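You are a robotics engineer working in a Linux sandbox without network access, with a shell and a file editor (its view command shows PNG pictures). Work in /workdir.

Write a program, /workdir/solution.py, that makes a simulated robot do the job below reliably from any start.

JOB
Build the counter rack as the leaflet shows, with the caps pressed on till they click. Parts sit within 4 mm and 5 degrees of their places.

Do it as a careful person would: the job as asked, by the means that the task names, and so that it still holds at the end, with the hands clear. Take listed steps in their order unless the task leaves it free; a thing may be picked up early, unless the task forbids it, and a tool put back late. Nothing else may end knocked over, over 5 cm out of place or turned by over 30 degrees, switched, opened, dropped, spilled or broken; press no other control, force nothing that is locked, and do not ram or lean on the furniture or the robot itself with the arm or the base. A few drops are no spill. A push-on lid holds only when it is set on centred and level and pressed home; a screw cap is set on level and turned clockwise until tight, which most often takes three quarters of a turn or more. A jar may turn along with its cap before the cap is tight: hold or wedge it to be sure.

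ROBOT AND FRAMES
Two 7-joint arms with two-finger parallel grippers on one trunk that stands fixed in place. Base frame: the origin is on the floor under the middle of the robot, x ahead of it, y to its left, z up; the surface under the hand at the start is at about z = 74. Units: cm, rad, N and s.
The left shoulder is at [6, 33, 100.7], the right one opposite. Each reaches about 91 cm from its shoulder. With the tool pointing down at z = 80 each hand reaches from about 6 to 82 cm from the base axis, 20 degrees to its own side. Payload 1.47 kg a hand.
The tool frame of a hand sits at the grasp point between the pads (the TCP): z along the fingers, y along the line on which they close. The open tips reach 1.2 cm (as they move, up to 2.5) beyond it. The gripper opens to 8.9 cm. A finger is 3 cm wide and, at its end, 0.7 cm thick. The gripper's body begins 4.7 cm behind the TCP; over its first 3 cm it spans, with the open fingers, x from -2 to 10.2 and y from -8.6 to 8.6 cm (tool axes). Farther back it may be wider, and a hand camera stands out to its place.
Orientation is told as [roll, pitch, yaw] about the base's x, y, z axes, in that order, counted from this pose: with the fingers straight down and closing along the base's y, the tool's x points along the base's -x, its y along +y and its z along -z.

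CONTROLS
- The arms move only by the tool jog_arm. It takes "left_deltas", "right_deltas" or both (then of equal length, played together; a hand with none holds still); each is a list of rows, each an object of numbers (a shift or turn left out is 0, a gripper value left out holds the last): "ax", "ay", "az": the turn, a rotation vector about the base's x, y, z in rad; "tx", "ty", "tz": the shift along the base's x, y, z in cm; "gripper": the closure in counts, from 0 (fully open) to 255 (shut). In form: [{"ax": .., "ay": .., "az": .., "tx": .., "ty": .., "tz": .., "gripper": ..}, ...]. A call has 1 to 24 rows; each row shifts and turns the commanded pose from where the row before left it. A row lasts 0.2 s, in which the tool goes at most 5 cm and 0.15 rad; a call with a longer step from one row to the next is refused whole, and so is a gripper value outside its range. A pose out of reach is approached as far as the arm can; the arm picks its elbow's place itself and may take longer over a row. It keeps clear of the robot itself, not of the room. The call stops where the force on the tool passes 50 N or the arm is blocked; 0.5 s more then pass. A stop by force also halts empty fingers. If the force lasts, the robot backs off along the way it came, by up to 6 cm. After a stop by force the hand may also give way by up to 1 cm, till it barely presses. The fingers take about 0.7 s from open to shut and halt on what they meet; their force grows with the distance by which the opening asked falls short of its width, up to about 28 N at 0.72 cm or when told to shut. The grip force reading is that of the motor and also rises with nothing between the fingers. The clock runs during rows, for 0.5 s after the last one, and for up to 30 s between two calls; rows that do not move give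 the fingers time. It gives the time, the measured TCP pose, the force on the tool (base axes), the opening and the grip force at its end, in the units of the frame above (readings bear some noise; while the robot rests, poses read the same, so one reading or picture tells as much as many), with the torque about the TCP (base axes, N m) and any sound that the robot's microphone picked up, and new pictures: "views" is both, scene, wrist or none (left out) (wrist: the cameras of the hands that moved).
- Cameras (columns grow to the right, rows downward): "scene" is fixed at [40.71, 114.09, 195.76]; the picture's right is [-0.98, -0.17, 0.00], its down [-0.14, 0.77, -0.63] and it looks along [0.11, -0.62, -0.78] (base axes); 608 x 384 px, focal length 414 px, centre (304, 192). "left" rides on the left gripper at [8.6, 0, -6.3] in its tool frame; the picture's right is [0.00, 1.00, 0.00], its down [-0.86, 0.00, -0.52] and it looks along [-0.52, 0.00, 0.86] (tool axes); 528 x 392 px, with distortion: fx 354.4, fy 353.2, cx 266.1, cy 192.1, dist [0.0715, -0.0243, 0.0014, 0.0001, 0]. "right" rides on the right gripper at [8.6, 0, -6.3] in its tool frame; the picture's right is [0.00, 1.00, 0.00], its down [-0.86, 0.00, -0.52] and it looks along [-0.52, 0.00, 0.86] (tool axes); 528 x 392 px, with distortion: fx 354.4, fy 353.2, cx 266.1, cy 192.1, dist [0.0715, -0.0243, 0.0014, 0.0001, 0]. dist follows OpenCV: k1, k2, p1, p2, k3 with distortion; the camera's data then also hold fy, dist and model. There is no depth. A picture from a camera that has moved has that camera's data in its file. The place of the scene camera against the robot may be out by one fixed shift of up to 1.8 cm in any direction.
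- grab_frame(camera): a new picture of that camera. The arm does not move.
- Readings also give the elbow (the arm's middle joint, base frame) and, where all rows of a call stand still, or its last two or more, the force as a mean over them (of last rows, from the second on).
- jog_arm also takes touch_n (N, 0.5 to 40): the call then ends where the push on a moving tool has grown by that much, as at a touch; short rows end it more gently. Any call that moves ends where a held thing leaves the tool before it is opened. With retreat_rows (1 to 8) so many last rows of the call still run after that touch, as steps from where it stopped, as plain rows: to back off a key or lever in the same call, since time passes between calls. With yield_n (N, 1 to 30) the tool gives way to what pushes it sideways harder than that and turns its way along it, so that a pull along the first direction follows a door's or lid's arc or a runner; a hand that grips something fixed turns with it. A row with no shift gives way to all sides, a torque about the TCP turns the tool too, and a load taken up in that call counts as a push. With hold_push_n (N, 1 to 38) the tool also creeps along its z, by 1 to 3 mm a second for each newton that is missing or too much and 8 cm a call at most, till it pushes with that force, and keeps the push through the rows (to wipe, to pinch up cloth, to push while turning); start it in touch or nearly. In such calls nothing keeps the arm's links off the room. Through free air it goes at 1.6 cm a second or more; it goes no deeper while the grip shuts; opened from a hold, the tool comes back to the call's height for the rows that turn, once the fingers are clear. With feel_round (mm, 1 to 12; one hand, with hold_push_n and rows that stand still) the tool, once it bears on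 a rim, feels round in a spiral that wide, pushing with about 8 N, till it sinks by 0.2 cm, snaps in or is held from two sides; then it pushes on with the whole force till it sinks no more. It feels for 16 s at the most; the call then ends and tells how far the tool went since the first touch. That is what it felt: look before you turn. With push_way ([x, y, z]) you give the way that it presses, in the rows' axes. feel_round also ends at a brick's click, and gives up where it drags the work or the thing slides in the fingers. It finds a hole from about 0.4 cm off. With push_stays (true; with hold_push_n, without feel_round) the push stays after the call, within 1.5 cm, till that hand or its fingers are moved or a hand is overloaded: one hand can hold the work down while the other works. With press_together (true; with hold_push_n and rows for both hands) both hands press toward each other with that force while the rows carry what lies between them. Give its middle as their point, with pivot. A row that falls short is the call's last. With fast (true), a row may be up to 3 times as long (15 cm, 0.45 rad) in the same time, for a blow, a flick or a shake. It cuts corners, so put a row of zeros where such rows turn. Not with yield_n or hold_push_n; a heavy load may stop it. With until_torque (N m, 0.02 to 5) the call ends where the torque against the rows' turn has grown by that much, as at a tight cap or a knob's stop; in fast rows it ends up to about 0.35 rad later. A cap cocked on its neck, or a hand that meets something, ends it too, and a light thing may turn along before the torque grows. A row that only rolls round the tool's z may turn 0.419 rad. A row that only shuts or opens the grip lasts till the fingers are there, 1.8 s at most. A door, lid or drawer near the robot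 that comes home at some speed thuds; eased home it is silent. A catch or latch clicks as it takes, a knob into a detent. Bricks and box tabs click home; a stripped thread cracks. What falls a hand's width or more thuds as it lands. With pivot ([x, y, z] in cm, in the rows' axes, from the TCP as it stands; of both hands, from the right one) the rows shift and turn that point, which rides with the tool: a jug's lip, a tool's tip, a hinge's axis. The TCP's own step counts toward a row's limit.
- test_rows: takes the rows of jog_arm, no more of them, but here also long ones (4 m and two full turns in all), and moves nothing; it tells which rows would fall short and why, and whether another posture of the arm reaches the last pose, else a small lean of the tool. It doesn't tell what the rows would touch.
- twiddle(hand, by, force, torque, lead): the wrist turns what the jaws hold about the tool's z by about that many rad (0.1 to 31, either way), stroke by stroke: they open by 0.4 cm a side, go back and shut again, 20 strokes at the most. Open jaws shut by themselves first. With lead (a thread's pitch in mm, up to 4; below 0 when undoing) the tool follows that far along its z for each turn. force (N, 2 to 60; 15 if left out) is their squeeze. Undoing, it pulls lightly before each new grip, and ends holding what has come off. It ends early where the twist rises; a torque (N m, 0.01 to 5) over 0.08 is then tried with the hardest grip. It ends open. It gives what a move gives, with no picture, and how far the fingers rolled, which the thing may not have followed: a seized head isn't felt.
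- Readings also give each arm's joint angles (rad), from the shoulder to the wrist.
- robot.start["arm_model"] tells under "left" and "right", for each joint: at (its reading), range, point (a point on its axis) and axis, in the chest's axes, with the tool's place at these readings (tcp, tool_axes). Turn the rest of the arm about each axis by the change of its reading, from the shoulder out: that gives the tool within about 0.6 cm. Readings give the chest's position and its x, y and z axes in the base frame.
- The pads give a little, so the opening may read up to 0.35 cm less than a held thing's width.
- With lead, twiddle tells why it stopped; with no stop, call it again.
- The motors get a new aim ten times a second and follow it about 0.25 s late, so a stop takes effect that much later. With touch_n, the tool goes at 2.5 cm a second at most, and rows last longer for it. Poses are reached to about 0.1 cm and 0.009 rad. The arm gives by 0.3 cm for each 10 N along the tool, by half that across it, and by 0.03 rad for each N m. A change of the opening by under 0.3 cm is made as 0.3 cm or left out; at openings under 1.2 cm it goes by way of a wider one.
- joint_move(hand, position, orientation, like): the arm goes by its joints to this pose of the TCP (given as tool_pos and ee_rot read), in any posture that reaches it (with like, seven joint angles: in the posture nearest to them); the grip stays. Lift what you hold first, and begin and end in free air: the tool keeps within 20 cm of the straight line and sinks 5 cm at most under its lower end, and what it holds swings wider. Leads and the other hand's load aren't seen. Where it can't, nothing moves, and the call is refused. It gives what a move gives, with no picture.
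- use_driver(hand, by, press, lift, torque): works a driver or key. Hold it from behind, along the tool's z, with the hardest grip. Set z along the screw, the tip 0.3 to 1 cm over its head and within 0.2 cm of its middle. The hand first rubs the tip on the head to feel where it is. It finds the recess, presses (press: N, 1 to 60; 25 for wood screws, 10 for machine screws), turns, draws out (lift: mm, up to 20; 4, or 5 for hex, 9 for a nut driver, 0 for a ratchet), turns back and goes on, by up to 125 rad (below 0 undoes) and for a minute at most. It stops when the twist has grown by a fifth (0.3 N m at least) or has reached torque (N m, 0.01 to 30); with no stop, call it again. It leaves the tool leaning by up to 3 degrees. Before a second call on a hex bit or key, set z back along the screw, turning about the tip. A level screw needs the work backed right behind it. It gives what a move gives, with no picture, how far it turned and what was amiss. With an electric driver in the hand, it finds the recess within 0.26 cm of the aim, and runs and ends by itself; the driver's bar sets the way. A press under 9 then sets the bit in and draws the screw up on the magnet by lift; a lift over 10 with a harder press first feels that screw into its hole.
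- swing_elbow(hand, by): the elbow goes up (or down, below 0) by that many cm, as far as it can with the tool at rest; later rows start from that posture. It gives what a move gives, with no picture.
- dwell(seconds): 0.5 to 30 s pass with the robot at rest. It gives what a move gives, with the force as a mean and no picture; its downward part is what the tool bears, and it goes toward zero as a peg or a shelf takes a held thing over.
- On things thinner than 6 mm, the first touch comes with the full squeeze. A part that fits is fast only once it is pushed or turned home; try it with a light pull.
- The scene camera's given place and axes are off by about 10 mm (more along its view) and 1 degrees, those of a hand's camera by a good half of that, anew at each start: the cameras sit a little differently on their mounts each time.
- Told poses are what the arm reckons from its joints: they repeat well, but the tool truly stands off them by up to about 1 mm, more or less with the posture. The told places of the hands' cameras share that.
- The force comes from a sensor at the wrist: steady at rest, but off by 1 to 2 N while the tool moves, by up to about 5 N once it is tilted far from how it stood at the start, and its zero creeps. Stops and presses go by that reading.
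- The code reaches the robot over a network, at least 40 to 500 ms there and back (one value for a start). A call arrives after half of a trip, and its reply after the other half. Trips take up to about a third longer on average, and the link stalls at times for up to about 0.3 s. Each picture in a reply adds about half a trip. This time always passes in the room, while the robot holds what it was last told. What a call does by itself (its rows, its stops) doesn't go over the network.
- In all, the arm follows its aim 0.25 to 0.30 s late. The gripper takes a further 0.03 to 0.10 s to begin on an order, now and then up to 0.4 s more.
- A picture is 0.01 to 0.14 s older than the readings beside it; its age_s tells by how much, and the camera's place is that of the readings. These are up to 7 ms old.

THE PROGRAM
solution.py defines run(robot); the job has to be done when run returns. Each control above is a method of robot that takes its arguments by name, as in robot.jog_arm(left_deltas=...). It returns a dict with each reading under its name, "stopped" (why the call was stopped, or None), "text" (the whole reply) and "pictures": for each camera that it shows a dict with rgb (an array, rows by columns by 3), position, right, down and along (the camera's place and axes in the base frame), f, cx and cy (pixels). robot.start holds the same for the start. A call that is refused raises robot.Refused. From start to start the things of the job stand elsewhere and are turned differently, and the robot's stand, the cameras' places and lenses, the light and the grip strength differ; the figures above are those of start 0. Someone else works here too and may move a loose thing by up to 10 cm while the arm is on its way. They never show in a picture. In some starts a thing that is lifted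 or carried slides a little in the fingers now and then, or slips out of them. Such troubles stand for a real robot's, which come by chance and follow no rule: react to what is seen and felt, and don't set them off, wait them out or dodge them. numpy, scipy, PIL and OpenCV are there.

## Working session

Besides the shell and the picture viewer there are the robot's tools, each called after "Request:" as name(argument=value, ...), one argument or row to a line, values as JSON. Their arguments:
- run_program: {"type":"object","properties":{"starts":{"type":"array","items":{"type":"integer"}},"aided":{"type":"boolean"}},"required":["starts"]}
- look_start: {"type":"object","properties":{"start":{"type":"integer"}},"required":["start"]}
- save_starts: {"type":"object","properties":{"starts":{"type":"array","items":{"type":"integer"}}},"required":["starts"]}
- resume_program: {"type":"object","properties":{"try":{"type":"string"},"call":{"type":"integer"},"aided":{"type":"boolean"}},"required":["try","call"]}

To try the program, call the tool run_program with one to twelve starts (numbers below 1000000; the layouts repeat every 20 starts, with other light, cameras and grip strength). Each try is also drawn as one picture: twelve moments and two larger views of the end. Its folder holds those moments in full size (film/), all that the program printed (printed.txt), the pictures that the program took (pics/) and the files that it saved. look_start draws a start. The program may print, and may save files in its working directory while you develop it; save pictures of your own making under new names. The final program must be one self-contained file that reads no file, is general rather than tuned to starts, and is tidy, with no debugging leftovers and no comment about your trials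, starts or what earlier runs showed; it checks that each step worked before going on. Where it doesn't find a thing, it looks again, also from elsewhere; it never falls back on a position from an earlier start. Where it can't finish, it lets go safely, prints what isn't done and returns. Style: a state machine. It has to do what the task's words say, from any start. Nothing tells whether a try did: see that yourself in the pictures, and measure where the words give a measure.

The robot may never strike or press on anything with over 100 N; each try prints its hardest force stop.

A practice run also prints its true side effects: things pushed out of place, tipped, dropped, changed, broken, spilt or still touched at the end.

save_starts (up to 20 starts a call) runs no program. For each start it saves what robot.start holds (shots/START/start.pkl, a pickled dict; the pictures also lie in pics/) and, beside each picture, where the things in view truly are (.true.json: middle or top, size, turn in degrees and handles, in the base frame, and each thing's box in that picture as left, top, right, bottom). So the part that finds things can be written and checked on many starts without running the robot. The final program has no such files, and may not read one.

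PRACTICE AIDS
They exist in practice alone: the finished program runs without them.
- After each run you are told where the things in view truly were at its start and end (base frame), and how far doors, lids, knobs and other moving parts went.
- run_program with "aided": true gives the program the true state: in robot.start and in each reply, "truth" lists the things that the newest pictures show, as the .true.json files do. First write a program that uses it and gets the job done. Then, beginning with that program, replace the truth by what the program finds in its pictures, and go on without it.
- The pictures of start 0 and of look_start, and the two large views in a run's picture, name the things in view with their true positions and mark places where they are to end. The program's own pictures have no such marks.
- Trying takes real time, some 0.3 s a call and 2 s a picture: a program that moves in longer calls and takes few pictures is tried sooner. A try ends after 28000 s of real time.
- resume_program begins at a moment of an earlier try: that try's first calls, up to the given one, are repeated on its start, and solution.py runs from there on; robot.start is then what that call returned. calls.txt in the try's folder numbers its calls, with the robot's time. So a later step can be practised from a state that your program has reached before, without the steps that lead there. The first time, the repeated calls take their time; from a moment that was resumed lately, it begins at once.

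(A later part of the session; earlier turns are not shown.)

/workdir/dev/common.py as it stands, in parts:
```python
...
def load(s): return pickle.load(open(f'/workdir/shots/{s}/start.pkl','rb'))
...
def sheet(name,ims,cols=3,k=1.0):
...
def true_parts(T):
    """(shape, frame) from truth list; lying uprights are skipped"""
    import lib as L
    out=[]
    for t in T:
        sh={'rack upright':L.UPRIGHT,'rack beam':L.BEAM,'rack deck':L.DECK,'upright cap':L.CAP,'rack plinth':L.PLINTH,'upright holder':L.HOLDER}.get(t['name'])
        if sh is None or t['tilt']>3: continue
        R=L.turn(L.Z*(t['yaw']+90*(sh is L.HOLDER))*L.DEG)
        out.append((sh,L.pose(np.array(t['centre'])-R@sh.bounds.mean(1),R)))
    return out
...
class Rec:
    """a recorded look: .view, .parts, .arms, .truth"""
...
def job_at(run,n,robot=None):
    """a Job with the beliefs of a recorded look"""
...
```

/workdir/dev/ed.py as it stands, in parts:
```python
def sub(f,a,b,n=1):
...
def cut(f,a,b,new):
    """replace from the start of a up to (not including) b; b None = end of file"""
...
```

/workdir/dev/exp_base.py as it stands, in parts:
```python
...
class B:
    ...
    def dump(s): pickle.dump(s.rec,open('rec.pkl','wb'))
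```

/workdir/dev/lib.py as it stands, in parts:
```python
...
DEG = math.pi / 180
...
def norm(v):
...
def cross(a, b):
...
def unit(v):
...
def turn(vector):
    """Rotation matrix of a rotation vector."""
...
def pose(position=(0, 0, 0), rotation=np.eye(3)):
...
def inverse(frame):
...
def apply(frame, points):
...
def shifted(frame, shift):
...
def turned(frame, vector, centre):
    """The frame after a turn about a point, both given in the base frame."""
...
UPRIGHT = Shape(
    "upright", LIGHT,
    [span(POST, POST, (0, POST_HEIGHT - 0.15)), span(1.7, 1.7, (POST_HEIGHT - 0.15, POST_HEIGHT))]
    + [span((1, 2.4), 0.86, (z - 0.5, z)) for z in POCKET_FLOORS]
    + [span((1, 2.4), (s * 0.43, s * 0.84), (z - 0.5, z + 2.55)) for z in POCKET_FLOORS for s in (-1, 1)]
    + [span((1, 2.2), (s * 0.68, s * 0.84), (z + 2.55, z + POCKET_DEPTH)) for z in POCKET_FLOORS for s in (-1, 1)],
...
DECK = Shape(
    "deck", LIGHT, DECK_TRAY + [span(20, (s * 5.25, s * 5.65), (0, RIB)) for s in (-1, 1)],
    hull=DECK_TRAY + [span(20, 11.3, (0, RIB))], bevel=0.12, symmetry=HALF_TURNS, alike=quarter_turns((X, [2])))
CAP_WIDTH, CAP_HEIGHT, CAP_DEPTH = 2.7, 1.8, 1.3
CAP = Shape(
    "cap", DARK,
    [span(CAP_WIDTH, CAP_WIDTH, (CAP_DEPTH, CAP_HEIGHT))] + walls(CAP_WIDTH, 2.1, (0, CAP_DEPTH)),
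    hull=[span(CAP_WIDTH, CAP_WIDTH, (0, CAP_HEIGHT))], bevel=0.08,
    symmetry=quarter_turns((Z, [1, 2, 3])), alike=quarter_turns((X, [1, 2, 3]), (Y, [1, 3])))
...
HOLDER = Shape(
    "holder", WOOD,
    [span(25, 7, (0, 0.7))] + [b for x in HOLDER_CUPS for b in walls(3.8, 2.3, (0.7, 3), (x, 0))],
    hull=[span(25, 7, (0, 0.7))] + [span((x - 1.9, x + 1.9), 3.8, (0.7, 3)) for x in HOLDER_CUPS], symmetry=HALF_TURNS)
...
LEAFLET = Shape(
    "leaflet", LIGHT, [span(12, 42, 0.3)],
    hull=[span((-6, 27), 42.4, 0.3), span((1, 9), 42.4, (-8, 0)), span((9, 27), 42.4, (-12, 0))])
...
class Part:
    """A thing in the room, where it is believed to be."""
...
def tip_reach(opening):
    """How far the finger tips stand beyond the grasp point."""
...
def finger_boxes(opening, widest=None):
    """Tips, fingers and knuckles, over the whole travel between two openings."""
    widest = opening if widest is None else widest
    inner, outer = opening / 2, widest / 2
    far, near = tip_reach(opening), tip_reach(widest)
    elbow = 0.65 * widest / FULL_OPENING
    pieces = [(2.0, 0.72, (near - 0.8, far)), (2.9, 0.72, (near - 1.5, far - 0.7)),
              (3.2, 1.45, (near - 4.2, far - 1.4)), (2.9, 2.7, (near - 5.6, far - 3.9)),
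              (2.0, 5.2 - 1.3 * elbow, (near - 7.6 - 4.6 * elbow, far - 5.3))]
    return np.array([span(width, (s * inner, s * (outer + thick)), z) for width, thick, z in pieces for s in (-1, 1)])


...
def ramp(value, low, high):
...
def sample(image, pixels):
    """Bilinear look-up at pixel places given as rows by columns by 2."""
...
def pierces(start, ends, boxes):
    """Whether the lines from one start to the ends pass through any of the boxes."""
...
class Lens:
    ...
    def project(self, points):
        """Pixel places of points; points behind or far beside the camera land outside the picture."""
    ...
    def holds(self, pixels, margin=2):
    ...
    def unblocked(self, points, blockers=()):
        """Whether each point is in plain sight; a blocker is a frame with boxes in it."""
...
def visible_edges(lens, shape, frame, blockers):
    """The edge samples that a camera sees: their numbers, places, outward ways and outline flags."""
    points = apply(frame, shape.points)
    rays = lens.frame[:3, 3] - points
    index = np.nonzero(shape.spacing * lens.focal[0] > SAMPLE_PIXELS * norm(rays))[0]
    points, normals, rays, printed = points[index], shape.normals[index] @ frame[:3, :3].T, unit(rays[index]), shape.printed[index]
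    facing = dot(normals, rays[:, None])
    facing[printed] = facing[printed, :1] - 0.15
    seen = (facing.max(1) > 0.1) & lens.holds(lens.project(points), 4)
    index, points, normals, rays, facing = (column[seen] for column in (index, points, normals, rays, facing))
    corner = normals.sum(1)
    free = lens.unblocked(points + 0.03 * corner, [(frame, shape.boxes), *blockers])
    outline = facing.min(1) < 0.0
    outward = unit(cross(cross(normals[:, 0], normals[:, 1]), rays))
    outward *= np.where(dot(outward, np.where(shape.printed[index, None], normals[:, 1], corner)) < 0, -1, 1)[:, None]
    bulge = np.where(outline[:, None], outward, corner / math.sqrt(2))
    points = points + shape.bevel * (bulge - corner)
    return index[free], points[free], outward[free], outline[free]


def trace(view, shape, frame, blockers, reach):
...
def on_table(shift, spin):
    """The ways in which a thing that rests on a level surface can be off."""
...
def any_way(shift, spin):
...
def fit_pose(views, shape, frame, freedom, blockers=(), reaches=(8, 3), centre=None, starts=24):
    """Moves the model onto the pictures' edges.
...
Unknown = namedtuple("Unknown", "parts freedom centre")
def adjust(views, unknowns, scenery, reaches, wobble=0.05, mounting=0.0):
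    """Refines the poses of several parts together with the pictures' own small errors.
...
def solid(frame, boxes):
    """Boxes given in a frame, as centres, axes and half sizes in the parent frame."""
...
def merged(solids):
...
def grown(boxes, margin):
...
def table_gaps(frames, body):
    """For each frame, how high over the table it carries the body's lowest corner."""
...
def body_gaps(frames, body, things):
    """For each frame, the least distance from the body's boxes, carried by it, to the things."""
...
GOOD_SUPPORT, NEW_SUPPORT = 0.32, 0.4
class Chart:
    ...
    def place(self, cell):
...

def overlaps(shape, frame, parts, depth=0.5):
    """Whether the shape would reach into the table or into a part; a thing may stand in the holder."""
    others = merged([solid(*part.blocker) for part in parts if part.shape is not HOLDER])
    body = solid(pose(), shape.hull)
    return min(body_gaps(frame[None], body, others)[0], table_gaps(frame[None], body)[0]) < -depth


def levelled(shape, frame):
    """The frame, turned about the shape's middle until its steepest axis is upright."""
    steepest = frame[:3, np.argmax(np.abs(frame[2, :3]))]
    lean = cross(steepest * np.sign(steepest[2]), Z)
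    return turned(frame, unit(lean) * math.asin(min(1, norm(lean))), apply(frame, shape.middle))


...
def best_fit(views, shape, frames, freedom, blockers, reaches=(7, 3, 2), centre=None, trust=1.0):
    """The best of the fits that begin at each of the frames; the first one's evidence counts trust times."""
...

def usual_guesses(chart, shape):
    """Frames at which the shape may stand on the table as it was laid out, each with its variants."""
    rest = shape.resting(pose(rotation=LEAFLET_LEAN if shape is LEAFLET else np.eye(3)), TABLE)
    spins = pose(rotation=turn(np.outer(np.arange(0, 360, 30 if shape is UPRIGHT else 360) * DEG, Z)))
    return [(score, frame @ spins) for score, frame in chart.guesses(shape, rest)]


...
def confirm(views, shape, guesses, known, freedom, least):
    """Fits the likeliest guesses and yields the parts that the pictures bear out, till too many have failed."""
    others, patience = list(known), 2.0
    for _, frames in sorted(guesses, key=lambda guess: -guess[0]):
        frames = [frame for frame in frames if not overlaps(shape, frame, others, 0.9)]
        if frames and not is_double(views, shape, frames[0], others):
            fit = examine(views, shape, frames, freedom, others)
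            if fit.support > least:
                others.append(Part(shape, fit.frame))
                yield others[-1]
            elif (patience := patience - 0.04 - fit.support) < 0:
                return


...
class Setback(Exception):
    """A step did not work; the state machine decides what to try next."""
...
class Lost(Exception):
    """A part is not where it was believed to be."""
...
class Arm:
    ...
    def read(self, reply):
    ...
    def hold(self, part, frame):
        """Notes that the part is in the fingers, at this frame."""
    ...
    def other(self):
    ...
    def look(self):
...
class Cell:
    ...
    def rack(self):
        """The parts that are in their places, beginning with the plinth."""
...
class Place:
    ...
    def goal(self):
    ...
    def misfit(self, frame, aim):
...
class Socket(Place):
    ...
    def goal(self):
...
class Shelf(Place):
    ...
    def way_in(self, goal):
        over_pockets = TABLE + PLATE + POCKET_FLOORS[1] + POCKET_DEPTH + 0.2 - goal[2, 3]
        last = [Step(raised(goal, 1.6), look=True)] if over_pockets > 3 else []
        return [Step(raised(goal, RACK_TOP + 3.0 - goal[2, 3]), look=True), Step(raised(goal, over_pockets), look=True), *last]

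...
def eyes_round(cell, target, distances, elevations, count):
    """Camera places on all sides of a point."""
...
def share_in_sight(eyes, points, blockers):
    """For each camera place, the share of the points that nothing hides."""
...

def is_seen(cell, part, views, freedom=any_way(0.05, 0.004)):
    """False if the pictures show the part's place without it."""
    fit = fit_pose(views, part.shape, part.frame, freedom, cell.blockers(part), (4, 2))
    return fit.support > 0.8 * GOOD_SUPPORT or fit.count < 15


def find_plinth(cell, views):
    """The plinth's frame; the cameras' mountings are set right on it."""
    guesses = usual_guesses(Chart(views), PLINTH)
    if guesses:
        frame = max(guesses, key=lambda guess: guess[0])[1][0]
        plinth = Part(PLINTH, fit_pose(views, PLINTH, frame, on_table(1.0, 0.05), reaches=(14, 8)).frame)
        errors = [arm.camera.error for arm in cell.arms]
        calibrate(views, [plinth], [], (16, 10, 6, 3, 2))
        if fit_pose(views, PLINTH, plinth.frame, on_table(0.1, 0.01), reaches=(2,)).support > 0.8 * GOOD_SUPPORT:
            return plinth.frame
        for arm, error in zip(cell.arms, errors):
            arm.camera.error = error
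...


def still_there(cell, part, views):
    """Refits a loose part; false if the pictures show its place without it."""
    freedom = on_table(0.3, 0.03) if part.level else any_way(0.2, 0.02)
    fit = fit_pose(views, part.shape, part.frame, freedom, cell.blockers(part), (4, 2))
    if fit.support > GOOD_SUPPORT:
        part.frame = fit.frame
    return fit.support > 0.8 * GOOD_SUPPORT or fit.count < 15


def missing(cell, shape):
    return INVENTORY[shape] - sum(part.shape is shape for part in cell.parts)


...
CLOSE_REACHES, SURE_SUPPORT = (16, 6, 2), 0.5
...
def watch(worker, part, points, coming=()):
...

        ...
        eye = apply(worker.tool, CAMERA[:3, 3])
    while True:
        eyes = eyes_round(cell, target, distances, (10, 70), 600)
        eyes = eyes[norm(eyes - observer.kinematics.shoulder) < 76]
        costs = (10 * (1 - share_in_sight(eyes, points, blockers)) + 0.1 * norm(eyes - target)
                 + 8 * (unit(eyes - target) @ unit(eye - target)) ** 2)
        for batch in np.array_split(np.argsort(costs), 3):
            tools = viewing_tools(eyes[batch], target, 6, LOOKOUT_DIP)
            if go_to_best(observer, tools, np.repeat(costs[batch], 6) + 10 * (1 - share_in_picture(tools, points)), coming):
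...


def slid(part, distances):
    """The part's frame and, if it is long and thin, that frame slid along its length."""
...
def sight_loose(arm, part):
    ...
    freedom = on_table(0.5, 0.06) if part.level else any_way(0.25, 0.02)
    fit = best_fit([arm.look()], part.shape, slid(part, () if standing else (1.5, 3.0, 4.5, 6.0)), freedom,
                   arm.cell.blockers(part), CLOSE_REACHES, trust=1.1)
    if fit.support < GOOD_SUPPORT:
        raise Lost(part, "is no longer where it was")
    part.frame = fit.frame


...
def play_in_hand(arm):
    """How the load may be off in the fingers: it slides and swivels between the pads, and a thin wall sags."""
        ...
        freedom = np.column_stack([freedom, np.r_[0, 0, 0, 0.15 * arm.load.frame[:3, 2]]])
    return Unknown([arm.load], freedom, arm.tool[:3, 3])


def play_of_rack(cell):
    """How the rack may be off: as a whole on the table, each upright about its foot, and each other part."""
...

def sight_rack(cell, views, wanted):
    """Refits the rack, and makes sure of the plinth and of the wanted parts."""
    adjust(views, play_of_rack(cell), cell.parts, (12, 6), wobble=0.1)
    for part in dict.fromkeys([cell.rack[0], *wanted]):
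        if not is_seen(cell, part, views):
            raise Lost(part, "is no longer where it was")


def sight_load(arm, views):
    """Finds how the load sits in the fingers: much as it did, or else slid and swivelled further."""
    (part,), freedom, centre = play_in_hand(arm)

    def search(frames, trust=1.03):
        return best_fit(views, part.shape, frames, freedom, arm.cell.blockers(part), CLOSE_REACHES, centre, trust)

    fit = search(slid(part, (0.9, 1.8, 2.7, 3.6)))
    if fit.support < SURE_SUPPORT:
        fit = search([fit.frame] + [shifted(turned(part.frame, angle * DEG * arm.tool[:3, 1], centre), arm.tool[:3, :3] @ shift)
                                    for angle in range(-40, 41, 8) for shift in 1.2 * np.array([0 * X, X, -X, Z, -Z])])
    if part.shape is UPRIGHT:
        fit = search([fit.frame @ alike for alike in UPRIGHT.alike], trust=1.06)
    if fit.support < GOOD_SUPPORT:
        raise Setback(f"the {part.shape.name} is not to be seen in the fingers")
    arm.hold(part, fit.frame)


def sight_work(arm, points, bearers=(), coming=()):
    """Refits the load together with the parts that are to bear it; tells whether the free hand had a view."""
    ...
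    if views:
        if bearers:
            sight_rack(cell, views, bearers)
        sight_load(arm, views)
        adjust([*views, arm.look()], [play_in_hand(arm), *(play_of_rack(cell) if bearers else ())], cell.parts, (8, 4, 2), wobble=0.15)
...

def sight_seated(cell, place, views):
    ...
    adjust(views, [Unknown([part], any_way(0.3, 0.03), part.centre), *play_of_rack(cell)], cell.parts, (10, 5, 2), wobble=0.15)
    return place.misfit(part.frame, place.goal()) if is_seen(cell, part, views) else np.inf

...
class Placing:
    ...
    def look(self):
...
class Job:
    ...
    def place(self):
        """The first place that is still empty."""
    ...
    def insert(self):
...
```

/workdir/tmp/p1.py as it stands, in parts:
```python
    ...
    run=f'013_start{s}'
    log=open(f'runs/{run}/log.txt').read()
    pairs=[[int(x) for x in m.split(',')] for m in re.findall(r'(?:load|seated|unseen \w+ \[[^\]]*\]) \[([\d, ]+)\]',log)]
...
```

```bash
cd /workdir && sed -n 80,140p dev/src/50_collision.py; cat dev/src/55_motion.py; cat dev/ed.py
```

```text
LINK_RADII = np.array([10.0, 7.5, 7.0, 7.0, 7.0, 7.0, 7.0, 6.3, 5.5, 5.0, 4.6, 4.8, 5.0, 5.2, 4.4, 4.4, 4.6, 5.2])
MOVING_BALLS, FORE_BALLS, BODY_BALLS = slice(2, None), slice(9, None), slice(0, 12)


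def link_balls(points, axes, tools):
    """Centres of balls that enclose the arm from the shoulder to the gripper's flange."""
    shoulder, elbow, wrist, hinge = points[:, 0], points[:, 3], points[:, 4], axes[:, 5]
    upper = axes[:, 2] * dot(axes[:, 2], elbow - shoulder)[:, None]
    fore = axes[:, 4] * dot(axes[:, 4], wrist - elbow)[:, None]
    tcp, approach = tools[:, :3, 3], tools[:, :3, 2]
    return np.stack([shoulder, shoulder + 0.3 * upper, shoulder + 0.55 * upper, shoulder + 0.8 * upper,
                     elbow + 4 * axes[:, 3], elbow - 4 * axes[:, 3], (elbow + wrist) / 2 - 0.41 * fore,
                     wrist - 0.72 * fore, wrist - 0.56 * fore, wrist - 0.41 * fore - 2 * hinge,
                     wrist - 0.28 * fore - 5 * hinge, wrist - 0.14 * fore - 7 * hinge, wrist - 7 * hinge, wrist,
                     tcp - 18 * approach, tcp - 22 * approach, tcp - 26.5 * approach,
                     (wrist + tcp - 23.5 * approach) / 2], 1)


class Space:
    """The room as one arm meets it: the table, the things, the trunk and the other arm."""

    ARM_MARGIN = 0.7

    def __init__(self, kinematics, things, balls, radii):
        self.kinematics, self.things, self.balls, self.radii = kinematics, things, balls, radii

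    def hand_gaps(self, tools, body):
        return np.minimum(body_gaps(tools, body, self.things), table_gaps(tools, body))

    def arm_gaps(self, joints, body):
        """Least distance of the arm from everything, and of the hand and its load from the robot."""
        gaps = [self.batch_gaps(joints[k:k + 200], body) for k in range(0, len(joints), 200)]
        return np.concatenate([np.zeros(0), *gaps])

    def batch_gaps(self, joints, body):
        points, axes, tools = self.kinematics.frames(joints)
        centres = link_balls(points, axes, tools)
        moving, radii = centres[:, MOVING_BALLS], LINK_RADII[MOVING_BALLS] + self.ARM_MARGIN
        gaps = np.minimum(FAR, (moving[..., 2] - radii).min(1) - TABLE)
        things = near(self.things, moving.reshape(-1, 3), radii.max() + FAR)
        if len(things.centres):
            apart = point_gaps(moving.reshape(-1, 3), things).min(1).reshape(len(tools), -1)
            gaps = np.minimum(gaps, (apart - radii).min(1))
        apart = cdist(moving.reshape(-1, 3), self.balls) - self.radii
        gaps = np.minimum(gaps, (apart.min(1).reshape(len(tools), -1) - radii).min(1))
        folded = norm(centres[:, FORE_BALLS, None] - centres[:, None, :2]) - LINK_RADII[:2]
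        gaps = np.minimum(gaps, (folded.min(2) - LINK_RADII[FORE_BALLS]).min(1))
        others = np.concatenate([np.broadcast_to(self.balls, (len(tools),) + self.balls.shape), centres[:, BODY_BALLS]], 1)
        local = (others - tools[:, None, :3, 3]) @ tools[:, :3, :3]
        reach = np.r_[self.radii, LINK_RADII[BODY_BALLS]]
        posture, ball = np.nonzero(norm(local) - reach < (norm(body.centres) + norm(body.halves)).max() + FAR)
        np.minimum.at(gaps, posture, point_gaps(local[posture, ball], body).min(1) - reach[ball])
        return gaps

    def gaps(self, joints, body):
        return np.minimum(self.arm_gaps(joints, body), self.hand_gaps(self.kinematics.frames(joints)[2], body))
# --------------------------------------------------------------------------------------
# Postures and paths
# --------------------------------------------------------------------------------------

LEVERS = np.array([70.0, 70.0, 50.0, 50.0, 32.0, 32.0, 14.0])
JOINT_COSTS = np.array([0.35, 0.35, 0.3, 0.2, 0.25, 0.2, 0.12])
Reach = namedtuple("Reach", "costs joints")


def discomfort(kinematics, joints):
    """Cost of a posture: a low elbow, a stretched arm or a joint near its limit."""
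    points = kinematics.frames(joints)[0]
    stretch = norm(points[:, 4] - points[:, 0]) - kinematics.upper - kinematics.fore
    return (0.04 * (kinematics.upper + points[:, 0, 2] - points[:, 3, 2]) + 1.2 * ramp(stretch, -3.0, 0.0)
            + 1.5 * (1 - ramp(kinematics.slack(joints), 0.1, 0.5)) + 0.3 * ramp(np.abs(joints[:, [0, 2]]), 1.5, 3.0).sum(1))


def best_of_each(index, costs, count):
    """Positions of the cheapest few entries for each value of the index."""
    order = np.lexsort((costs, index))
    order = order[np.isfinite(costs[order])]
    rank = np.arange(len(order)) - np.searchsorted(index[order], index[order])
    return order[rank < count]


def reach_along(space, paths, body, present, wanted=None, anchor=-1):
    """For each path of tool poses, its cost and the posture to begin it in.

    The postures are sought at one pose of the path, the anchor, and followed to both of its ends.
    """
    kinematics, anchor = space.kinematics, anchor % paths.shape[1]
    wanted = np.arange(len(paths)) if wanted is None else np.nonzero(wanted)[0]
    result = Reach(np.full(len(paths), np.inf), np.zeros((len(paths), 7)))
    index, joints = kinematics.solve(paths[wanted, anchor], 48)
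    if not len(index):
        return result
    index, costs = wanted[index], discomfort(kinematics, joints) + np.abs(joints - present) @ JOINT_COSTS
    keep = best_of_each(index, costs + 1.5 * np.random.default_rng(0).random(len(costs)), 10)
    index, joints, costs = index[keep], joints[keep], costs[keep]
    gaps = space.arm_gaps(joints, body)
    keep = best_of_each(index, np.where(gaps > 0.3, costs - 0.3 * gaps, np.inf), 3)
    index, joints, costs, gaps = index[keep], joints[keep], costs[keep], gaps[keep]
    if not len(index):
        return result
    for steps in (range(anchor + 1, paths.shape[1]), range(anchor - 1, -1, -1)):
        now = joints
        for step in steps:
            before, (now, short) = now, kinematics.follow(now, paths[index, step], 4)
            failed = (short > 0.05) | (kinematics.slack(now) < 0.1) | (np.abs(now - before).max(1) > 0.9)
            gaps = np.where(failed, -FAR, np.minimum(gaps, space.arm_gaps(now, body)))
    costs = np.where(gaps > 0.3, costs + 0.3 * (FAR - gaps), np.inf)
    keep = best_of_each(index, costs, 1)
    result.costs[index[keep]], result.joints[index[keep]] = costs[keep], now[keep]
    return result


def postures_between(a, b, spacing=2.5):
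    return np.linspace(a, b, int(norm((b - a) * LEVERS) / spacing) + 2)


def find_path(space, body, start, goal, clearance, limits):
    """Postures that lead from start to goal by straight moves of the joints, or None.

    The path keeps its clearance, except near an end that has less. The limits are the least x and
    the greatest distance to either side that the hand may have.
    """
    kinematics, ends, random = space.kinematics, np.array([start, goal]), np.random.default_rng(1)

    def room(joints):
        x, y = kinematics.frames(joints)[2][:, :2, 3].T
        return np.min([space.gaps(joints, body), x - limits[0], limits[1] - np.abs(y)], 0)

    at_ends = room(ends)

    def clear(joints):
        allowed = at_ends - 0.3 + 0.08 * cdist(joints * LEVERS, ends * LEVERS)
        return room(joints) >= np.minimum(clearance, allowed.min(1))

    def edge_clear(a, b):
        joints = postures_between(a, b)
        return clear(joints[::5]).all() and clear(joints).all()

    if edge_clear(start, goal):
        return [goal]
    nodes, known = ends, {(0, 1): False}
    for spread, stray in ((0.05, 0.0), (0.25, 0.0), (0.1, 8.0), (0.5, 4.0), (0.9, 0.0)):
        line = start + np.clip(random.uniform(-0.3, 1.3, (60, 1)), 0, 1) * (goal - start)
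        lifts = random.uniform(0, 1, (60, 1)) * random.uniform((-12, -8, 4), (4, 8, 24), (60, 3)) + random.normal(0, stray, (60, 3))
        fresh = kinematics.follow(line, shifted(kinematics.frames(line)[2], lifts))[0] + random.normal(0, spread, (60, 7))
        fresh = np.clip(fresh, kinematics.low + 0.15, kinematics.high - 0.15)
        nodes = np.vstack([nodes, fresh[clear(fresh)]])
        weights = cdist(nodes * LEVERS, nodes * LEVERS) + 25.0
        for (a, b), free in known.items():
            weights[a, b] = weights[b, a] = weights[a, b] if free else np.inf
        for _ in range(70):
            lengths, previous = dijkstra(weights, indices=1, return_predecessors=True)
            if not np.isfinite(lengths[0]):
                break
            route = [0]
            while route[-1] != 1:
                route.append(previous[route[-1]])
            for a, b in itertools.pairwise(route):
                edge = (min(a, b), max(a, b))
                if edge not in known:
                    known[edge] = edge_clear(nodes[a], nodes[b])
                if not known[edge]:
                    weights[a, b] = weights[b, a] = np.inf
                    break
            else:
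                return list(nodes[route[1:]])
    return None


def short_moves(kinematics, start, goal, longest):
    """The straight move of the joints, cut into pieces that each keep the tool near its own line."""
    places = kinematics.frames(np.linspace(start, goal, 15))[2][:, :3, 3]
    astray = norm(places - np.linspace(places[0], places[-1], 15)).max()
    sink = min(places[0, 2], places[-1, 2]) - places[:, 2].min()
    if astray < 12 and sink < 3 and np.abs(goal - start).max() < longest:
        return [goal]
    middle = (start + goal) / 2
    return short_moves(kinematics, start, middle, longest) + short_moves(kinematics, middle, goal, longest)
def sub(f,a,b,n=1):
    p='/workdir/dev/src/'+f if not f.startswith('/') else f; s=open(p).read(); assert a in s,(f,a); open(p,'w').write(s.replace(a,b,n))
def cut(f,a,b,new):
    """replace from the start of a up to (not including) b; b None = end of file"""
    p='/workdir/dev/src/'+f; s=open(p).read(); i=s.index(a); j=len(s) if b is None else s.index(b,i+1); open(p,'w').write(s[:i]+new+s[j:])
```

```bash
cd /workdir && cat > tmp/m1.py <<'E'
import sys,glob,pickle,os,numpy as np
for run in sys.argv[1:]:
    known=[]; out=[]
    ns=sorted(int(os.path.basename(f)[:-4]) for f in glob.glob(f'runs/{run}/rec/*.pkl'))
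    for n in ns:
        d=pickle.load(open(f'runs/{run}/rec/{n}.pkl','rb'))
        for t in d['truth'] or []:
            c=np.array(t['centre'])
            if c[2]>(87.5 if 'leaf' in t['name'] else 86.2 if 'upright' in t['name'][5:] else 77): continue
            k=[x for x in known if x[0]==t['name'] and np.linalg.norm(x[1]-c)<0.6]
            if not k:
                known.append([t['name'],c,n])
                if n>34 and not (abs(c[2]-85.9)<.2 and 'upright' in t['name']): out.append((n,t['name'],t['centre'],t['yaw'],t['tilt']))
    print(run,out)
E
python3 tmp/m1.py 013_start0 013_start2 013_start6 013_start9 013_start12 013_start18; dev/sl 013_start6 500 508 170
```

```text
013_start0 [(41, 'upright holder', [64.5, 51.8, 75.5], -81.0, 0), (68, 'counter rack leaflet', [97.7, -27.7, 87.3], -101.0, 0)]
013_start2 [(49, 'upright cap', [45.6, -19.2, 74.9], 135.0, 0), (496, 'rack deck', [46.5, -35.5, 75.4], -4.0, 0)]
013_start6 [(85, 'counter rack leaflet', [94.2, -39.2, 87.3], -88.0, 0), (376, 'rack beam', [61.0, -13.5, 75.1], 2.0, 0)]
013_start9 [(65, 'counter rack leaflet', [93.6, -19.8, 87.3], -97.0, 0), (290, 'rack deck', [61.1, -47.8, 75.4], 37.0, 0), (356, 'rack deck', [59.5, -40.6, 75.4], 18.0, 0), (457, 'rack deck', [59.7, -43.2, 75.4], 32.0, 0), (742, 'upright cap', [44.4, -26.0, 75.3], 146.0, 90), (871, 'upright cap', [68.7, -17.7, 74.9], 121.0, 180), (1058, 'upright cap', [44.9, -23.1, 74.9], -157.0, 180), (1289, 'upright cap', [42.7, -5.5, 74.9], 79.0, 180), (1519, 'upright cap', [42.1, -7.0, 74.9], 132.0, 180), (1623, 'upright cap', [44.2, -23.4, 74.9], -153.0, 180)]
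013_start12 [(67, 'counter rack leaflet', [97.0, -15.4, 87.3], -89.0, 0), (448, 'rack deck', [53.7, -21.5, 75.4], 42.0, 0), (498, 'rack deck', [45.0, -11.7, 75.4], 1.0, 0), (554, 'rack deck', [45.9, -16.6, 75.4], 77.0, 0)]
013_start18 [(40, 'upright holder', [65.5, 43.0, 75.5], -90.0, 0), (51, 'rack beam', [47.7, 24.6, 75.1], 94.0, 0), (417, 'rack deck', [44.6, 24.8, 75.4], -93.0, 0), (443, 'upright cap', [37.0, -0.8, 74.9], 65.0, 0), (470, 'upright cap', [45.6, -22.1, 74.9], 57.0, 0), (496, 'upright cap', [47.1, -9.8, 74.9], -111.0, 0), (519, 'upright cap', [46.7, 5.6, 74.9], 138.0, 0), (532, 'rack beam', [63.4, -23.1, 74.7], 4.0, 90), (672, 'rack beam', [42.3, -46.5, 74.7], -114.0, 90), (697, 'rack beam', [61.9, -27.6, 75.1], 4.0, 0), (719, 'rack deck', [46.8, 25.2, 75.4], -97.0, 0), (742, 'rack deck', [58.6, -51.9, 75.4], 68.0, 0)]
501 move L -> [54.59 10.53 101.29] F [-.5 -.3 -.3] op 1.52 
502 seated [500, 502] [-.11 -.02 .11] [-.1 .7 -.4] misfit .24 err [-.08 .01 .01] tilt .7/0
503 jog R [0 0 4.94] -> [72.38 4.99 101.75] F [-.9 1.6 -1.3] op 2.52 
503 pick right beam [68.05 -16.35 75.1] cost 2.6 at [-2. 0 1.75] z [0 0 -1.] y [0 -1. 0] 1.4
504 move R -> [65.86 -14.76 105.66] F [-1. 1.1 -1.] op 2.52 
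505 move R -> [66.08 -16.46 84.85] F [-1. 1. -1.1] op 2.52 
506 jog R G112 -> [66.08 -16.44 84.86] F [-1.1 .8 -1.1] op 5.04 
507 !! PICK the beam is no longer where it was sup .03 n 59
507 SURVEY cpu 109
508 move L -> [59.18 14.7 105.62] F [-.7 .1 -.5] op 1.52 
```

```bash
cd /workdir && cp -r dev/src tmp/src_013 && cat > tmp/e1.py <<'E'
import sys; sys.path.insert(0,'/workdir/dev')
from ed import *
# fingers
sub('35_hand.py',"""(2.9, 0.72, (near - 1.5, far - 0.7)),
              (3.2, 1.45, (near - 4.2, far - 1.4))""","""(2.9, 1.05, (near - 1.5, far - 0.5)),
              (3.2, 1.45, (near - 4.2, far - 1.3))""")
# outline
sub('45_fit.py','''    points = points + shape.bevel * (bulge - corner)
    return''','''    points = points + shape.bevel * (bulge - corner)
    back, eye, tested = inverse(frame), lens.frame[:3, 3], free & outline
    outline[tested] = ~pierces(apply(back, eye), apply(back, 3 * (points + 0.1 * outward)[tested] - 2 * eye), shape.boxes)
    return''')
sub('45_fit.py','"""The edge samples that a camera sees: their numbers, places, outward ways and outline flags."""',
 '"""The edge samples that a camera sees: their numbers, places and outward ways, and which are on the outline."""')
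# overlaps, cap side
cut('52_detect.py','def overlaps(','def levelled(','''def overlaps(shape, frame, parts, depth=0.5):
    """Whether the shape would reach into the table or into a part; a thing may stand in the holder."""
    others = merged([solid(part.frame, part.shape.hull if part.shape is LEAFLET else part.shape.boxes)
                     for part in parts if part.shape is not HOLDER])
    body = solid(pose(), shape.hull if shape is LEAFLET else shape.boxes)
    return min(body_gaps(frame[None], body, others)[0], table_gaps(frame[None], body)[0]) < -depth


''')
sub('52_detect.py','def usual_guesses(','''def right_way_up(views, shape, frame, blockers):
    """A cap has the same outline upside down, but its top is even and its hollow is not."""
    if shape is not CAP:
        return frame
    grid, votes = np.array(list(itertools.product(np.linspace(-1.05, 1.05, 7), repeat=2))), 0.0
    for view in views:
        facing = unit(view.frame[:3, 3] - apply(frame, CAP.middle)) @ frame[:3, 2]
        points = apply(frame, np.column_stack([grid, np.full(len(grid), CAP_HEIGHT * (facing > 0))]))
        pixels = view.project(points)
        if abs(facing) > 0.4 and view.holds(pixels).all() and view.unblocked(points, blockers).all():
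            darkest, brightest = np.percentile(sample(cv2.blur(view.rgb, (3, 3)), pixels[None]).sum(-1), (10, 90))
            votes += facing * (2 * ramp(brightest / (darkest + 1), 1.1, 1.3) - 1) / norm(points[0] - view.frame[:3, 3])
    return frame @ pose(CAP_HEIGHT * Z, turn(math.pi * X)) if votes > 0 else frame


def usual_guesses(''')
sub('52_detect.py','''                others.append(Part(shape, fit.frame))
''','''                others.append(Part(shape, right_way_up(views, shape, fit.frame, [other.blocker for other in others])))
''')
# sight
cut('70_sight.py','def is_seen(','def find_plinth(','''def refit(cell, part, views, freedom=any_way(0.05, 0.004)):
    """A fit close to the part's frame that leaves out what only just shows behind other parts."""
    return fit_pose(views, part.shape, part.frame, freedom, [(frame, grown(boxes, 0.25)) for frame, boxes in cell.blockers(part)], (4, 2))


def is_gone(fit):
    """Whether the pictures show the part's place without it; the less they show, the worse the fit has to be."""
    return (0.3 - fit.support) * math.sqrt(fit.count) > 0.6


''')
cut('70_sight.py','def still_there(','def missing(','''def still_there(cell, part, views):
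    """Refits a loose part; false if the pictures show its place without it."""
    fit = refit(cell, part, views, on_table(0.3, 0.03) if part.level else any_way(0.2, 0.02))
    if fit.support > NEW_SUPPORT:
        part.frame = fit.frame
    return not is_gone(fit)


''')
sub('70_sight.py','''    while True:
        eyes = eyes_round(cell, target, distances, (10, 70), 600)
        eyes = eyes[norm(eyes - observer.kinematics.shoulder) < 76]
        costs = (10 * (1 - share_in_sight(eyes, points, blockers)) + 0.1 * norm(eyes - target)
                 + 8 * (unit(eyes - target) @ unit(eye - target)) ** 2)
''','''    while True:
        eyes = eyes_round(cell, target, distances, (22 if part.shape is DECK else 10, 70), 600)
        eyes = eyes[norm(eyes - observer.kinematics.shoulder) < 76]
        end_on = ((unit(eyes - target) @ (points - target).T) ** 2).sum(1) / ((points - target) ** 2).sum()
        costs = (10 * (1 - share_in_sight(eyes, points, blockers)) + 0.1 * norm(eyes - target) + 8 * end_on
                 + 8 * (unit(eyes - target) @ unit(eye - target)) ** 2)
''')
sub('70_sight.py','''    fit = best_fit([arm.look()], part.shape, slid(part, () if standing else (1.5, 3.0, 4.5, 6.0)), freedom,
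                   arm.cell.blockers(part), CLOSE_REACHES, trust=1.1)
    if fit.support < GOOD_SUPPORT:
        raise Lost(part, "is no longer where it was")
    part.frame = fit.frame
''','''    views, blockers = [arm.look()], arm.cell.blockers(part)
    fit = best_fit(views, part.shape, slid(part, () if standing else (1.5, 3.0, 4.5, 6.0)), freedom, blockers, CLOSE_REACHES, trust=1.1)
    if fit.support < GOOD_SUPPORT:
        raise Lost(part, "is no longer where it was")
    part.frame = right_way_up(views, part.shape, fit.frame, blockers)
''')
sub('70_sight.py','''    return Unknown([arm.load], freedom, arm.tool[:3, 3])
''','''    return Unknown([arm.load], freedom, apply(arm.tool, (tip_reach(arm.opening) - 1.0) * Z))


def slipped(arm, centre):
    """Frames to which the load may have slipped between the pads."""
    frame, axes = arm.load.frame, arm.tool[:3, :3]
    if arm.load.shape is DECK:
        slips = [turned(frame, angle * DEG * cross(axes[:, 1], frame[:3, 2]), centre) for angle in range(-28, 29, 7)]
    else:
        slips = [shifted(frame, 1.2 * axes @ way) for way in (0 * X, X, -X, Z, -Z)]
    return [turned(slip, angle * DEG * axes[:, 1], centre) for slip in slips for angle in range(-40, 41, 8)]
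''')
cut('70_sight.py','def sight_rack(','def sight_work(','''def sight_rack(cell, views, wanted):
    """Refits the rack, and tells which of the wanted parts are gone from it."""
    adjust(views, play_of_rack(cell), cell.parts, (12, 6), wobble=0.1)
    return [part for part in wanted if is_gone(refit(cell, part, views))]


def sight_load(arm, views):
    """Finds how the load sits in the fingers: much as it did, or else slid and swivelled further."""
    (part,), freedom, centre = play_in_hand(arm)
    blockers = arm.cell.blockers(part)

    def search(frames):
        return best_fit(views, part.shape, frames, freedom, blockers, CLOSE_REACHES, centre, trust=1.07)

    fit = search(slid(part, (0.9, 1.8, 2.7, 3.6)))
    if fit.support < SURE_SUPPORT or part.shape is DECK:
        fit = search([fit.frame, *slipped(arm, centre)])
    if part.shape is UPRIGHT:
        fit = search([fit.frame @ alike for alike in UPRIGHT.alike])
    if fit.support < GOOD_SUPPORT:
        raise Setback(f"the {part.shape.name} is not to be seen in the fingers")
    arm.hold(part, right_way_up(views, part.shape, fit.frame, blockers))


''')
sub('70_sight.py','''        if bearers:
            sight_rack(cell, views, bearers)
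''','''        if bearers and (gone := sight_rack(cell, views, [cell.rack[0], *bearers])):
            raise Lost(gone[0], "is no longer where it was")
''')
sub('70_sight.py','''    return place.misfit(part.frame, place.goal()) if is_seen(cell, part, views) else np.inf''',
'''    return place.misfit(part.frame, place.goal()) if refit(cell, part, views).support > GOOD_SUPPORT else np.inf''')
sub('64_places.py','RACK_TOP + 3.0 - goal[2, 3]), look=True)','RACK_TOP + 4.5 - goal[2, 3]), look=True)')
E
python3 tmp/e1.py && export OMP_NUM_THREADS=1 OPENBLAS_NUM_THREADS=1 && python3 dev/build.py && cat > tmp/l1.py <<'E'
# replay every in-hand sighting of run 013
import sys,re,pickle,time; sys.path.insert(0,'/workdir/dev')
from common import *
import lib as L
np.set_printoptions(precision=2,suppress=True,linewidth=200)
NAMES={"rack upright":L.UPRIGHT,"rack beam":L.BEAM,"rack deck":L.DECK,"upright cap":L.CAP}
out=[]; fits=[]
bf=L.best_fit
def spy(*a,**k): fits.append(bf(*a,**k)); return fits[-1]
L.best_fit=spy
for run in sys.argv[2:]:
    import glob,os
    log=open(f'runs/{run}/log.txt').read()
    ns=sorted(int(os.path.basename(f)[:-4]) for f in glob.glob(f'runs/{run}/rec/*.pkl'))
    pairs=[[int(x) for x in m.split(',')] for m in re.findall(r' load \[([\d, ]+)\]',log)]
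    for m in re.findall(r'\[(\d+) \d+s\] !! \w+ the \w+ is not to be seen in',log):
        k=ns.index(int(m)); pairs.append(ns[k-1:k+1])
    for p in sorted(pairs):
        cams={}; R=[Rec(run,n,cams) for n in p]; views=[r.view for r in R]
        j=job_at(run,p[-1]); c=j.cell; arm=j.carrier; part=arm.load; f0=part.frame
        L.sight_rack(c,views,())
        t=time.time()
        try: L.sight_load(arm,views); ok=1
        except L.Setback: ok=0; part.frame=fits[-1].frame
        T=[t for r in R for t in r.truth or [] if NAMES.get(t['name']) is part.shape]
        if not T: continue
        cen=L.apply(part.frame,part.shape.bounds.mean(1)); t0=min(T,key=lambda t:L.norm(cen-t['centre']))
        tilt=np.degrees(np.arccos(np.clip(part.frame[2,2],-1,1)))
        out.append((run,p,part.shape.name,ok,fits[-1].support,fits[-1].count,cen-t0['centre'],tilt,t0['tilt'],time.time()-t))
pickle.dump(out,open(f'tmp/l1_{sys.argv[1]}.pkl','wb'))
E
cat > tmp/l2.py <<'E'
import pickle,numpy as np
D=pickle.load(open('tmp/l1_a.pkl','rb'))+pickle.load(open('tmp/l1_b.pkl','rb'))
np.set_printoptions(precision=2,suppress=True,linewidth=200)
for nm in ('upright','beam','deck','cap'):
    A=[d for d in D if d[2]==nm]; q=[0,5,50,95,100]
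    print(nm,len(A),'sup',np.percentile([d[4] for d in A],q),'err',np.percentile([np.linalg.norm(d[6]) for d in A],q),'cpu',np.percentile([d[9] for d in A],q))
    for d in A:
        if not d[3] or np.linalg.norm(d[6])>0.45 or abs(d[7]-d[8])>2.2: print('   ',d[0][4:],d[1],d[3],'%.2f %d'%d[4:6],d[6],'%.1f'%d[7],d[8])
E
(timeout 570 python3 tmp/l1.py a 013_start0 013_start2 013_start6 013_start12 > tmp/l1a.txt 2>&1 &) ; time timeout 570 python3 tmp/l1.py b 013_start9 013_start18 2>&1 | tail -5; while pgrep -f "l1.py a" >/dev/null; do sleep 2; done; tail -3 tmp/l1a.txt; python3 tmp/l2.py
```

```text
upright 28 sup [0.46 0.49 0.57 0.65 0.67] err [0.09 0.11 0.21 0.37 0.5 ] cpu [0.5  0.58 0.79 1.98 2.43]
    start12 [95, 98] 1 0.50 214 [0.07 0.49 0.07] 0.3 0
beam 64 sup [0.45 0.51 0.63 0.73 0.76] err [0.05 0.08 0.17 0.88 1.22] cpu [0.14 0.18 0.29 0.43 1.51]
    start2 [180, 184] 1 0.58 46 [ 0.19 -1.   -0.09] 1.4 1
    start2 [325, 327] 1 0.60 141 [-0.08  0.47 -0.03] 0.4 1
    start12 [217, 221] 1 0.50 81 [-0.03  0.59 -0.05] 1.4 1
    start12 [227, 230] 1 0.63 150 [ 0.14 -0.85 -0.35] 0.6 1
    start9 [157, 160] 1 0.52 50 [-0.11  1.13  0.02] 0.3 0
    start18 [187, 190] 1 0.54 130 [-0.29  0.95 -0.7 ] 50.8 51
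deck 95 sup [0.24 0.31 0.37 0.5  0.55] err [0.03 0.07 0.21 1.59 2.86] cpu [1.61 2.17 3.15 4.11 4.98]
    start0 [251] 1 0.39 134 [ 0.38  0.62 -0.14] 2.0 2
    start0 [260, 264] 0 0.31 203 [-0.04  0.18 -0.04] 0.5 0
    start0 [288, 290] 1 0.33 206 [ 0.01 -0.06  1.84] 14.0 1
    start0 [457, 461] 1 0.45 279 [ 0.54 -0.93  2.65] 5.8 16
    start0 [473, 477] 1 0.34 195 [ 0.37 -0.62  1.14] 11.4 25
    start6 [438, 441] 1 0.41 257 [-0.24  0.08  1.36] 11.0 1
    start6 [628, 631] 1 0.41 323 [ 0.13 -0.19  1.22] 5.6 4
    start12 [261, 264] 1 0.39 311 [0.12 0.03 1.17] 7.2 2
    start12 [270, 274] 1 0.37 193 [-0.21 -0.96  1.27] 9.7 0
    start12 [406, 409] 1 0.37 241 [-0.09  0.44 -1.16] 14.1 4
    start12 [414, 418] 0 0.30 173 [ 0.05  0.19 -0.  ] 4.5 4
    start12 [423, 426] 1 0.33 242 [-0.02 -0.87  1.32] 5.5 4
    start12 [432, 435] 1 0.37 169 [0.47 0.07 1.22] 6.6 4
    start12 [460, 464] 0 0.32 202 [ 0.04  0.19 -0.05] 1.5 1
    start12 [474, 477] 1 0.35 296 [0.32 0.22 0.88] 5.9 1
    start12 [482, 484] 0 0.32 218 [0.2  0.17 0.04] 2.0 1
    start12 [510, 512] 1 0.32 228 [0.18 0.59 0.01] 1.3 1
    start12 [520, 523] 0 0.24 248 [ 0.24  0.26 -0.85] 7.2 0
    start12 [525, 531] 0 0.28 173 [0.16 0.25 0.02] 0.3 0
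    start12 [536, 539] 1 0.33 279 [-0.3  -0.48  1.14] 7.9 0
    start9 [243, 247] 0 0.29 280 [-0.27 -0.86  1.33] 9.9 0
    start9 [303, 307] 0 0.30 280 [-0.11  0.18  0.02] 4.3 4
    start9 [435, 441] 1 0.34 282 [0.01 0.02 1.15] 9.1 0
    start9 [447, 450] 1 0.40 186 [ 0.08 -0.37 -0.32] 0.8 1
    start9 [470, 474] 1 0.36 329 [0.01 0.09 1.14] 7.3 1
    start9 [499, 503] 1 0.39 294 [-0.05 -0.06  1.46] 8.7 3
    start9 [506, 510] 1 0.36 295 [-0.1   0.05  1.41] 11.1 0
    start18 [294, 298] 1 0.34 223 [-0.18  0.09  1.53] 7.5 3
    start18 [305, 309] 1 0.40 284 [ 0.18 -0.45  0.63] 4.7 0
    start18 [312, 316] 1 0.41 202 [-0.12  0.24  2.51] 20.0 0
cap 86 sup [0.41 0.48 0.6  0.72 0.79] err [0.05 0.07 0.21 0.4  0.93] cpu [0.01 0.01 0.02 0.54 0.61]
    start6 [678, 683] 1 0.66 20 [0.12 0.14 0.06] 179.6 0
    start6 [753, 757] 1 0.62 27 [0.14 0.21 0.01] 179.7 1
    start6 [787, 789] 1 0.73 42 [ 0.2   0.09 -0.01] 179.5 0
    start12 [618, 622] 1 0.61 29 [ 0.02  0.29 -0.  ] 179.8 0
    start12 [657, 660] 1 0.53 31 [-0.03  0.13  0.02] 179.9 0
    start9 [702, 706] 1 0.61 34 [ 0.1  -0.16 -0.01] 179.6 0
    start9 [786, 791] 1 0.60 30 [ 0.   -0.24  0.  ] 0.2 4
    start9 [797, 801] 1 0.53 32 [ 0.08 -0.29 -0.  ] 0.3 4
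    start9 [914, 917] 1 0.63 23 [ 0.02 -0.21 -0.01] 0.2 180
    start9 [921, 924] 1 0.62 25 [ 0.07 -0.17 -0.11] 0.3 179
    start9 [930, 933] 1 0.57 28 [-0.04 -0.05 -0.02] 0.5 180
    start9 [939, 941] 1 0.60 21 [ 0.03 -0.15 -0.01] 0.6 180
    start9 [947, 950] 1 0.51 31 [ 0.07 -0.26 -0.03] 0.6 180
    start9 [1019, 1022] 1 0.57 30 [ 0.09 -0.15  0.06] 1.0 179
    start9 [1028, 1031] 1 0.58 39 [-0.02 -0.08  0.1 ] 0.5 180
    start9 [1047, 1051] 1 0.56 29 [ 0.04 -0.26 -0.49] 0.3 179
    start9 [1071, 1075] 1 0.53 32 [ 0.06 -0.04  0.05] 0.4 179
    start9 [1126, 1130] 1 0.69 33 [ 0.07 -0.   -0.07] 0.4 179
    start9 [1151, 1155] 1 0.51 37 [ 0.01 -0.03 -0.08] 0.2 180
    start9 [1159, 1162] 1 0.56 26 [-0.11 -0.03 -0.16] 147.8 179
    start9 [1166, 1169] 1 0.60 19 [ 0.2  -0.24  0.27] 23.5 149
    start9 [1176, 1180] 1 0.52 26 [-0.14  0.36  0.12] 8.0 172
    start9 [1239, 1244] 1 0.64 31 [ 0.22 -0.74  0.01] 8.7 170
    start9 [1247, 1251] 1 0.56 29 [0.15 0.08 0.18] 8.9 170
    start9 [1258, 1261] 1 0.48 33 [ 0.19 -0.29 -0.04] 163.2 171
    start9 [1264, 1268] 1 0.69 37 [ 0.01 -0.02  0.04] 8.2 172
    start9 [1279, 1282] 1 0.66 34 [ 0.09 -0.09 -0.28] 0.2 180
    start9 [1318, 1321] 1 0.64 31 [ 0.1  -0.18 -0.03] 0.4 180
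    start9 [1327, 1332] 1 0.57 31 [ 0.1  -0.09  0.08] 0.6 180
    start9 [1338, 1341] 1 0.49 35 [ 0.15 -0.11  0.09] 0.7 179
    start9 [1344, 1347] 1 0.78 33 [ 0.04  0.03 -0.03] 0.2 179
    start9 [1352, 1356] 1 0.73 30 [0.05 0.04 0.  ] 0.1 179
    start9 [1360, 1364] 1 0.64 34 [-0.03 -0.01  0.06] 0.1 179
    start9 [1390, 1394] 1 0.66 33 [ 0.07 -0.03  0.02] 0.1 179
    start9 [1399, 1401] 1 0.62 18 [ 0.19 -0.17  0.08] 0.3 179
    start9 [1406, 1410] 1 0.59 34 [ 0.14 -0.25  0.06] 0.5 179
    start9 [1416, 1419] 1 0.58 25 [ 0.04 -0.22  0.03] 0.3 179
    start9 [1425, 1428] 1 0.53 29 [ 0.13 -0.18  0.1 ] 0.8 179
    start9 [1434, 1437] 1 0.53 30 [ 0.2  -0.14  0.06] 0.4 179
    start9 [1442, 1446] 1 0.64 29 [ 0.04 -0.22  0.07] 0.0 179
    start9 [1450, 1455] 1 0.50 25 [ 0.12 -0.34  0.02] 0.1 179
    start9 [1461, 1466] 1 0.46 26 [ 0.14 -0.26  0.23] 7.6 179
    start9 [1469, 1473] 1 0.54 27 [ 0.   -0.25  0.12] 0.6 173
    start9 [1497, 1500] 1 0.48 24 [ 0.01 -0.29  0.07] 0.4 179
    start9 [1508, 1512] 1 0.46 40 [-0.29 -0.08  0.17] 0.4 179
    start9 [1533, 1537] 1 0.63 32 [-0.01 -0.21  0.05] 0.3 179
    start9 [1541, 1544] 1 0.47 31 [-0.13 -0.15  0.  ] 0.2 179
    start9 [1550, 1554] 1 0.54 32 [0.05 0.21 0.09] 0.1 179
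    start9 [1560, 1565] 1 0.57 36 [-0.16  0.07  0.11] 0.3 179
    start9 [1572, 1577] 1 0.55 37 [-0.12  0.13  0.09] 23.6 178
    start9 [1586, 1590] 1 0.52 24 [0.75 0.21 0.51] 7.9 157
    start9 [1593, 1596] 1 0.41 32 [ 0.15 -0.32  0.14] 0.0 165
    start9 [1599, 1603] 1 0.48 29 [-0.13 -0.22 -0.11] 15.7 166
    start9 [1612, 1616] 1 0.53 35 [ 0.1  -0.27 -0.17] 0.1 178
real	2m55.911s
user	2m53.595s
sys	0m0.438s
```

```bash
cd /workdir && export OMP_NUM_THREADS=1 OPENBLAS_NUM_THREADS=1 && cat > tmp/d1.py <<'E'
import sys; sys.path.insert(0,'/workdir/dev')
from common import *
import lib as L
ims=[]
for run,n in (('013_start18',316),('013_start12',409),('013_start9',510),('013_start0',468),('013_start6',441),('013_start12',523)):
    r=Rec(run,n); v=r.view
    lg=np.log(cv2.GaussianBlur(v.rgb,(0,0),1.0)+8); b=(lg[...,2]-lg[...,0])/2-v.camera.table_tone[1]; g=lg[...,1]-(lg[...,0]+lg[...,2])/2
    c=np.clip(128+np.stack([-b*1500,g*1500,b*1500],-1),0,255).astype(np.uint8)
    ims.append(np.vstack([v.rgb.astype(np.uint8),c]))
sheet('a',ims,3,k=0.9)
E
python3 tmp/d1.py
```

```text
(no output)
```

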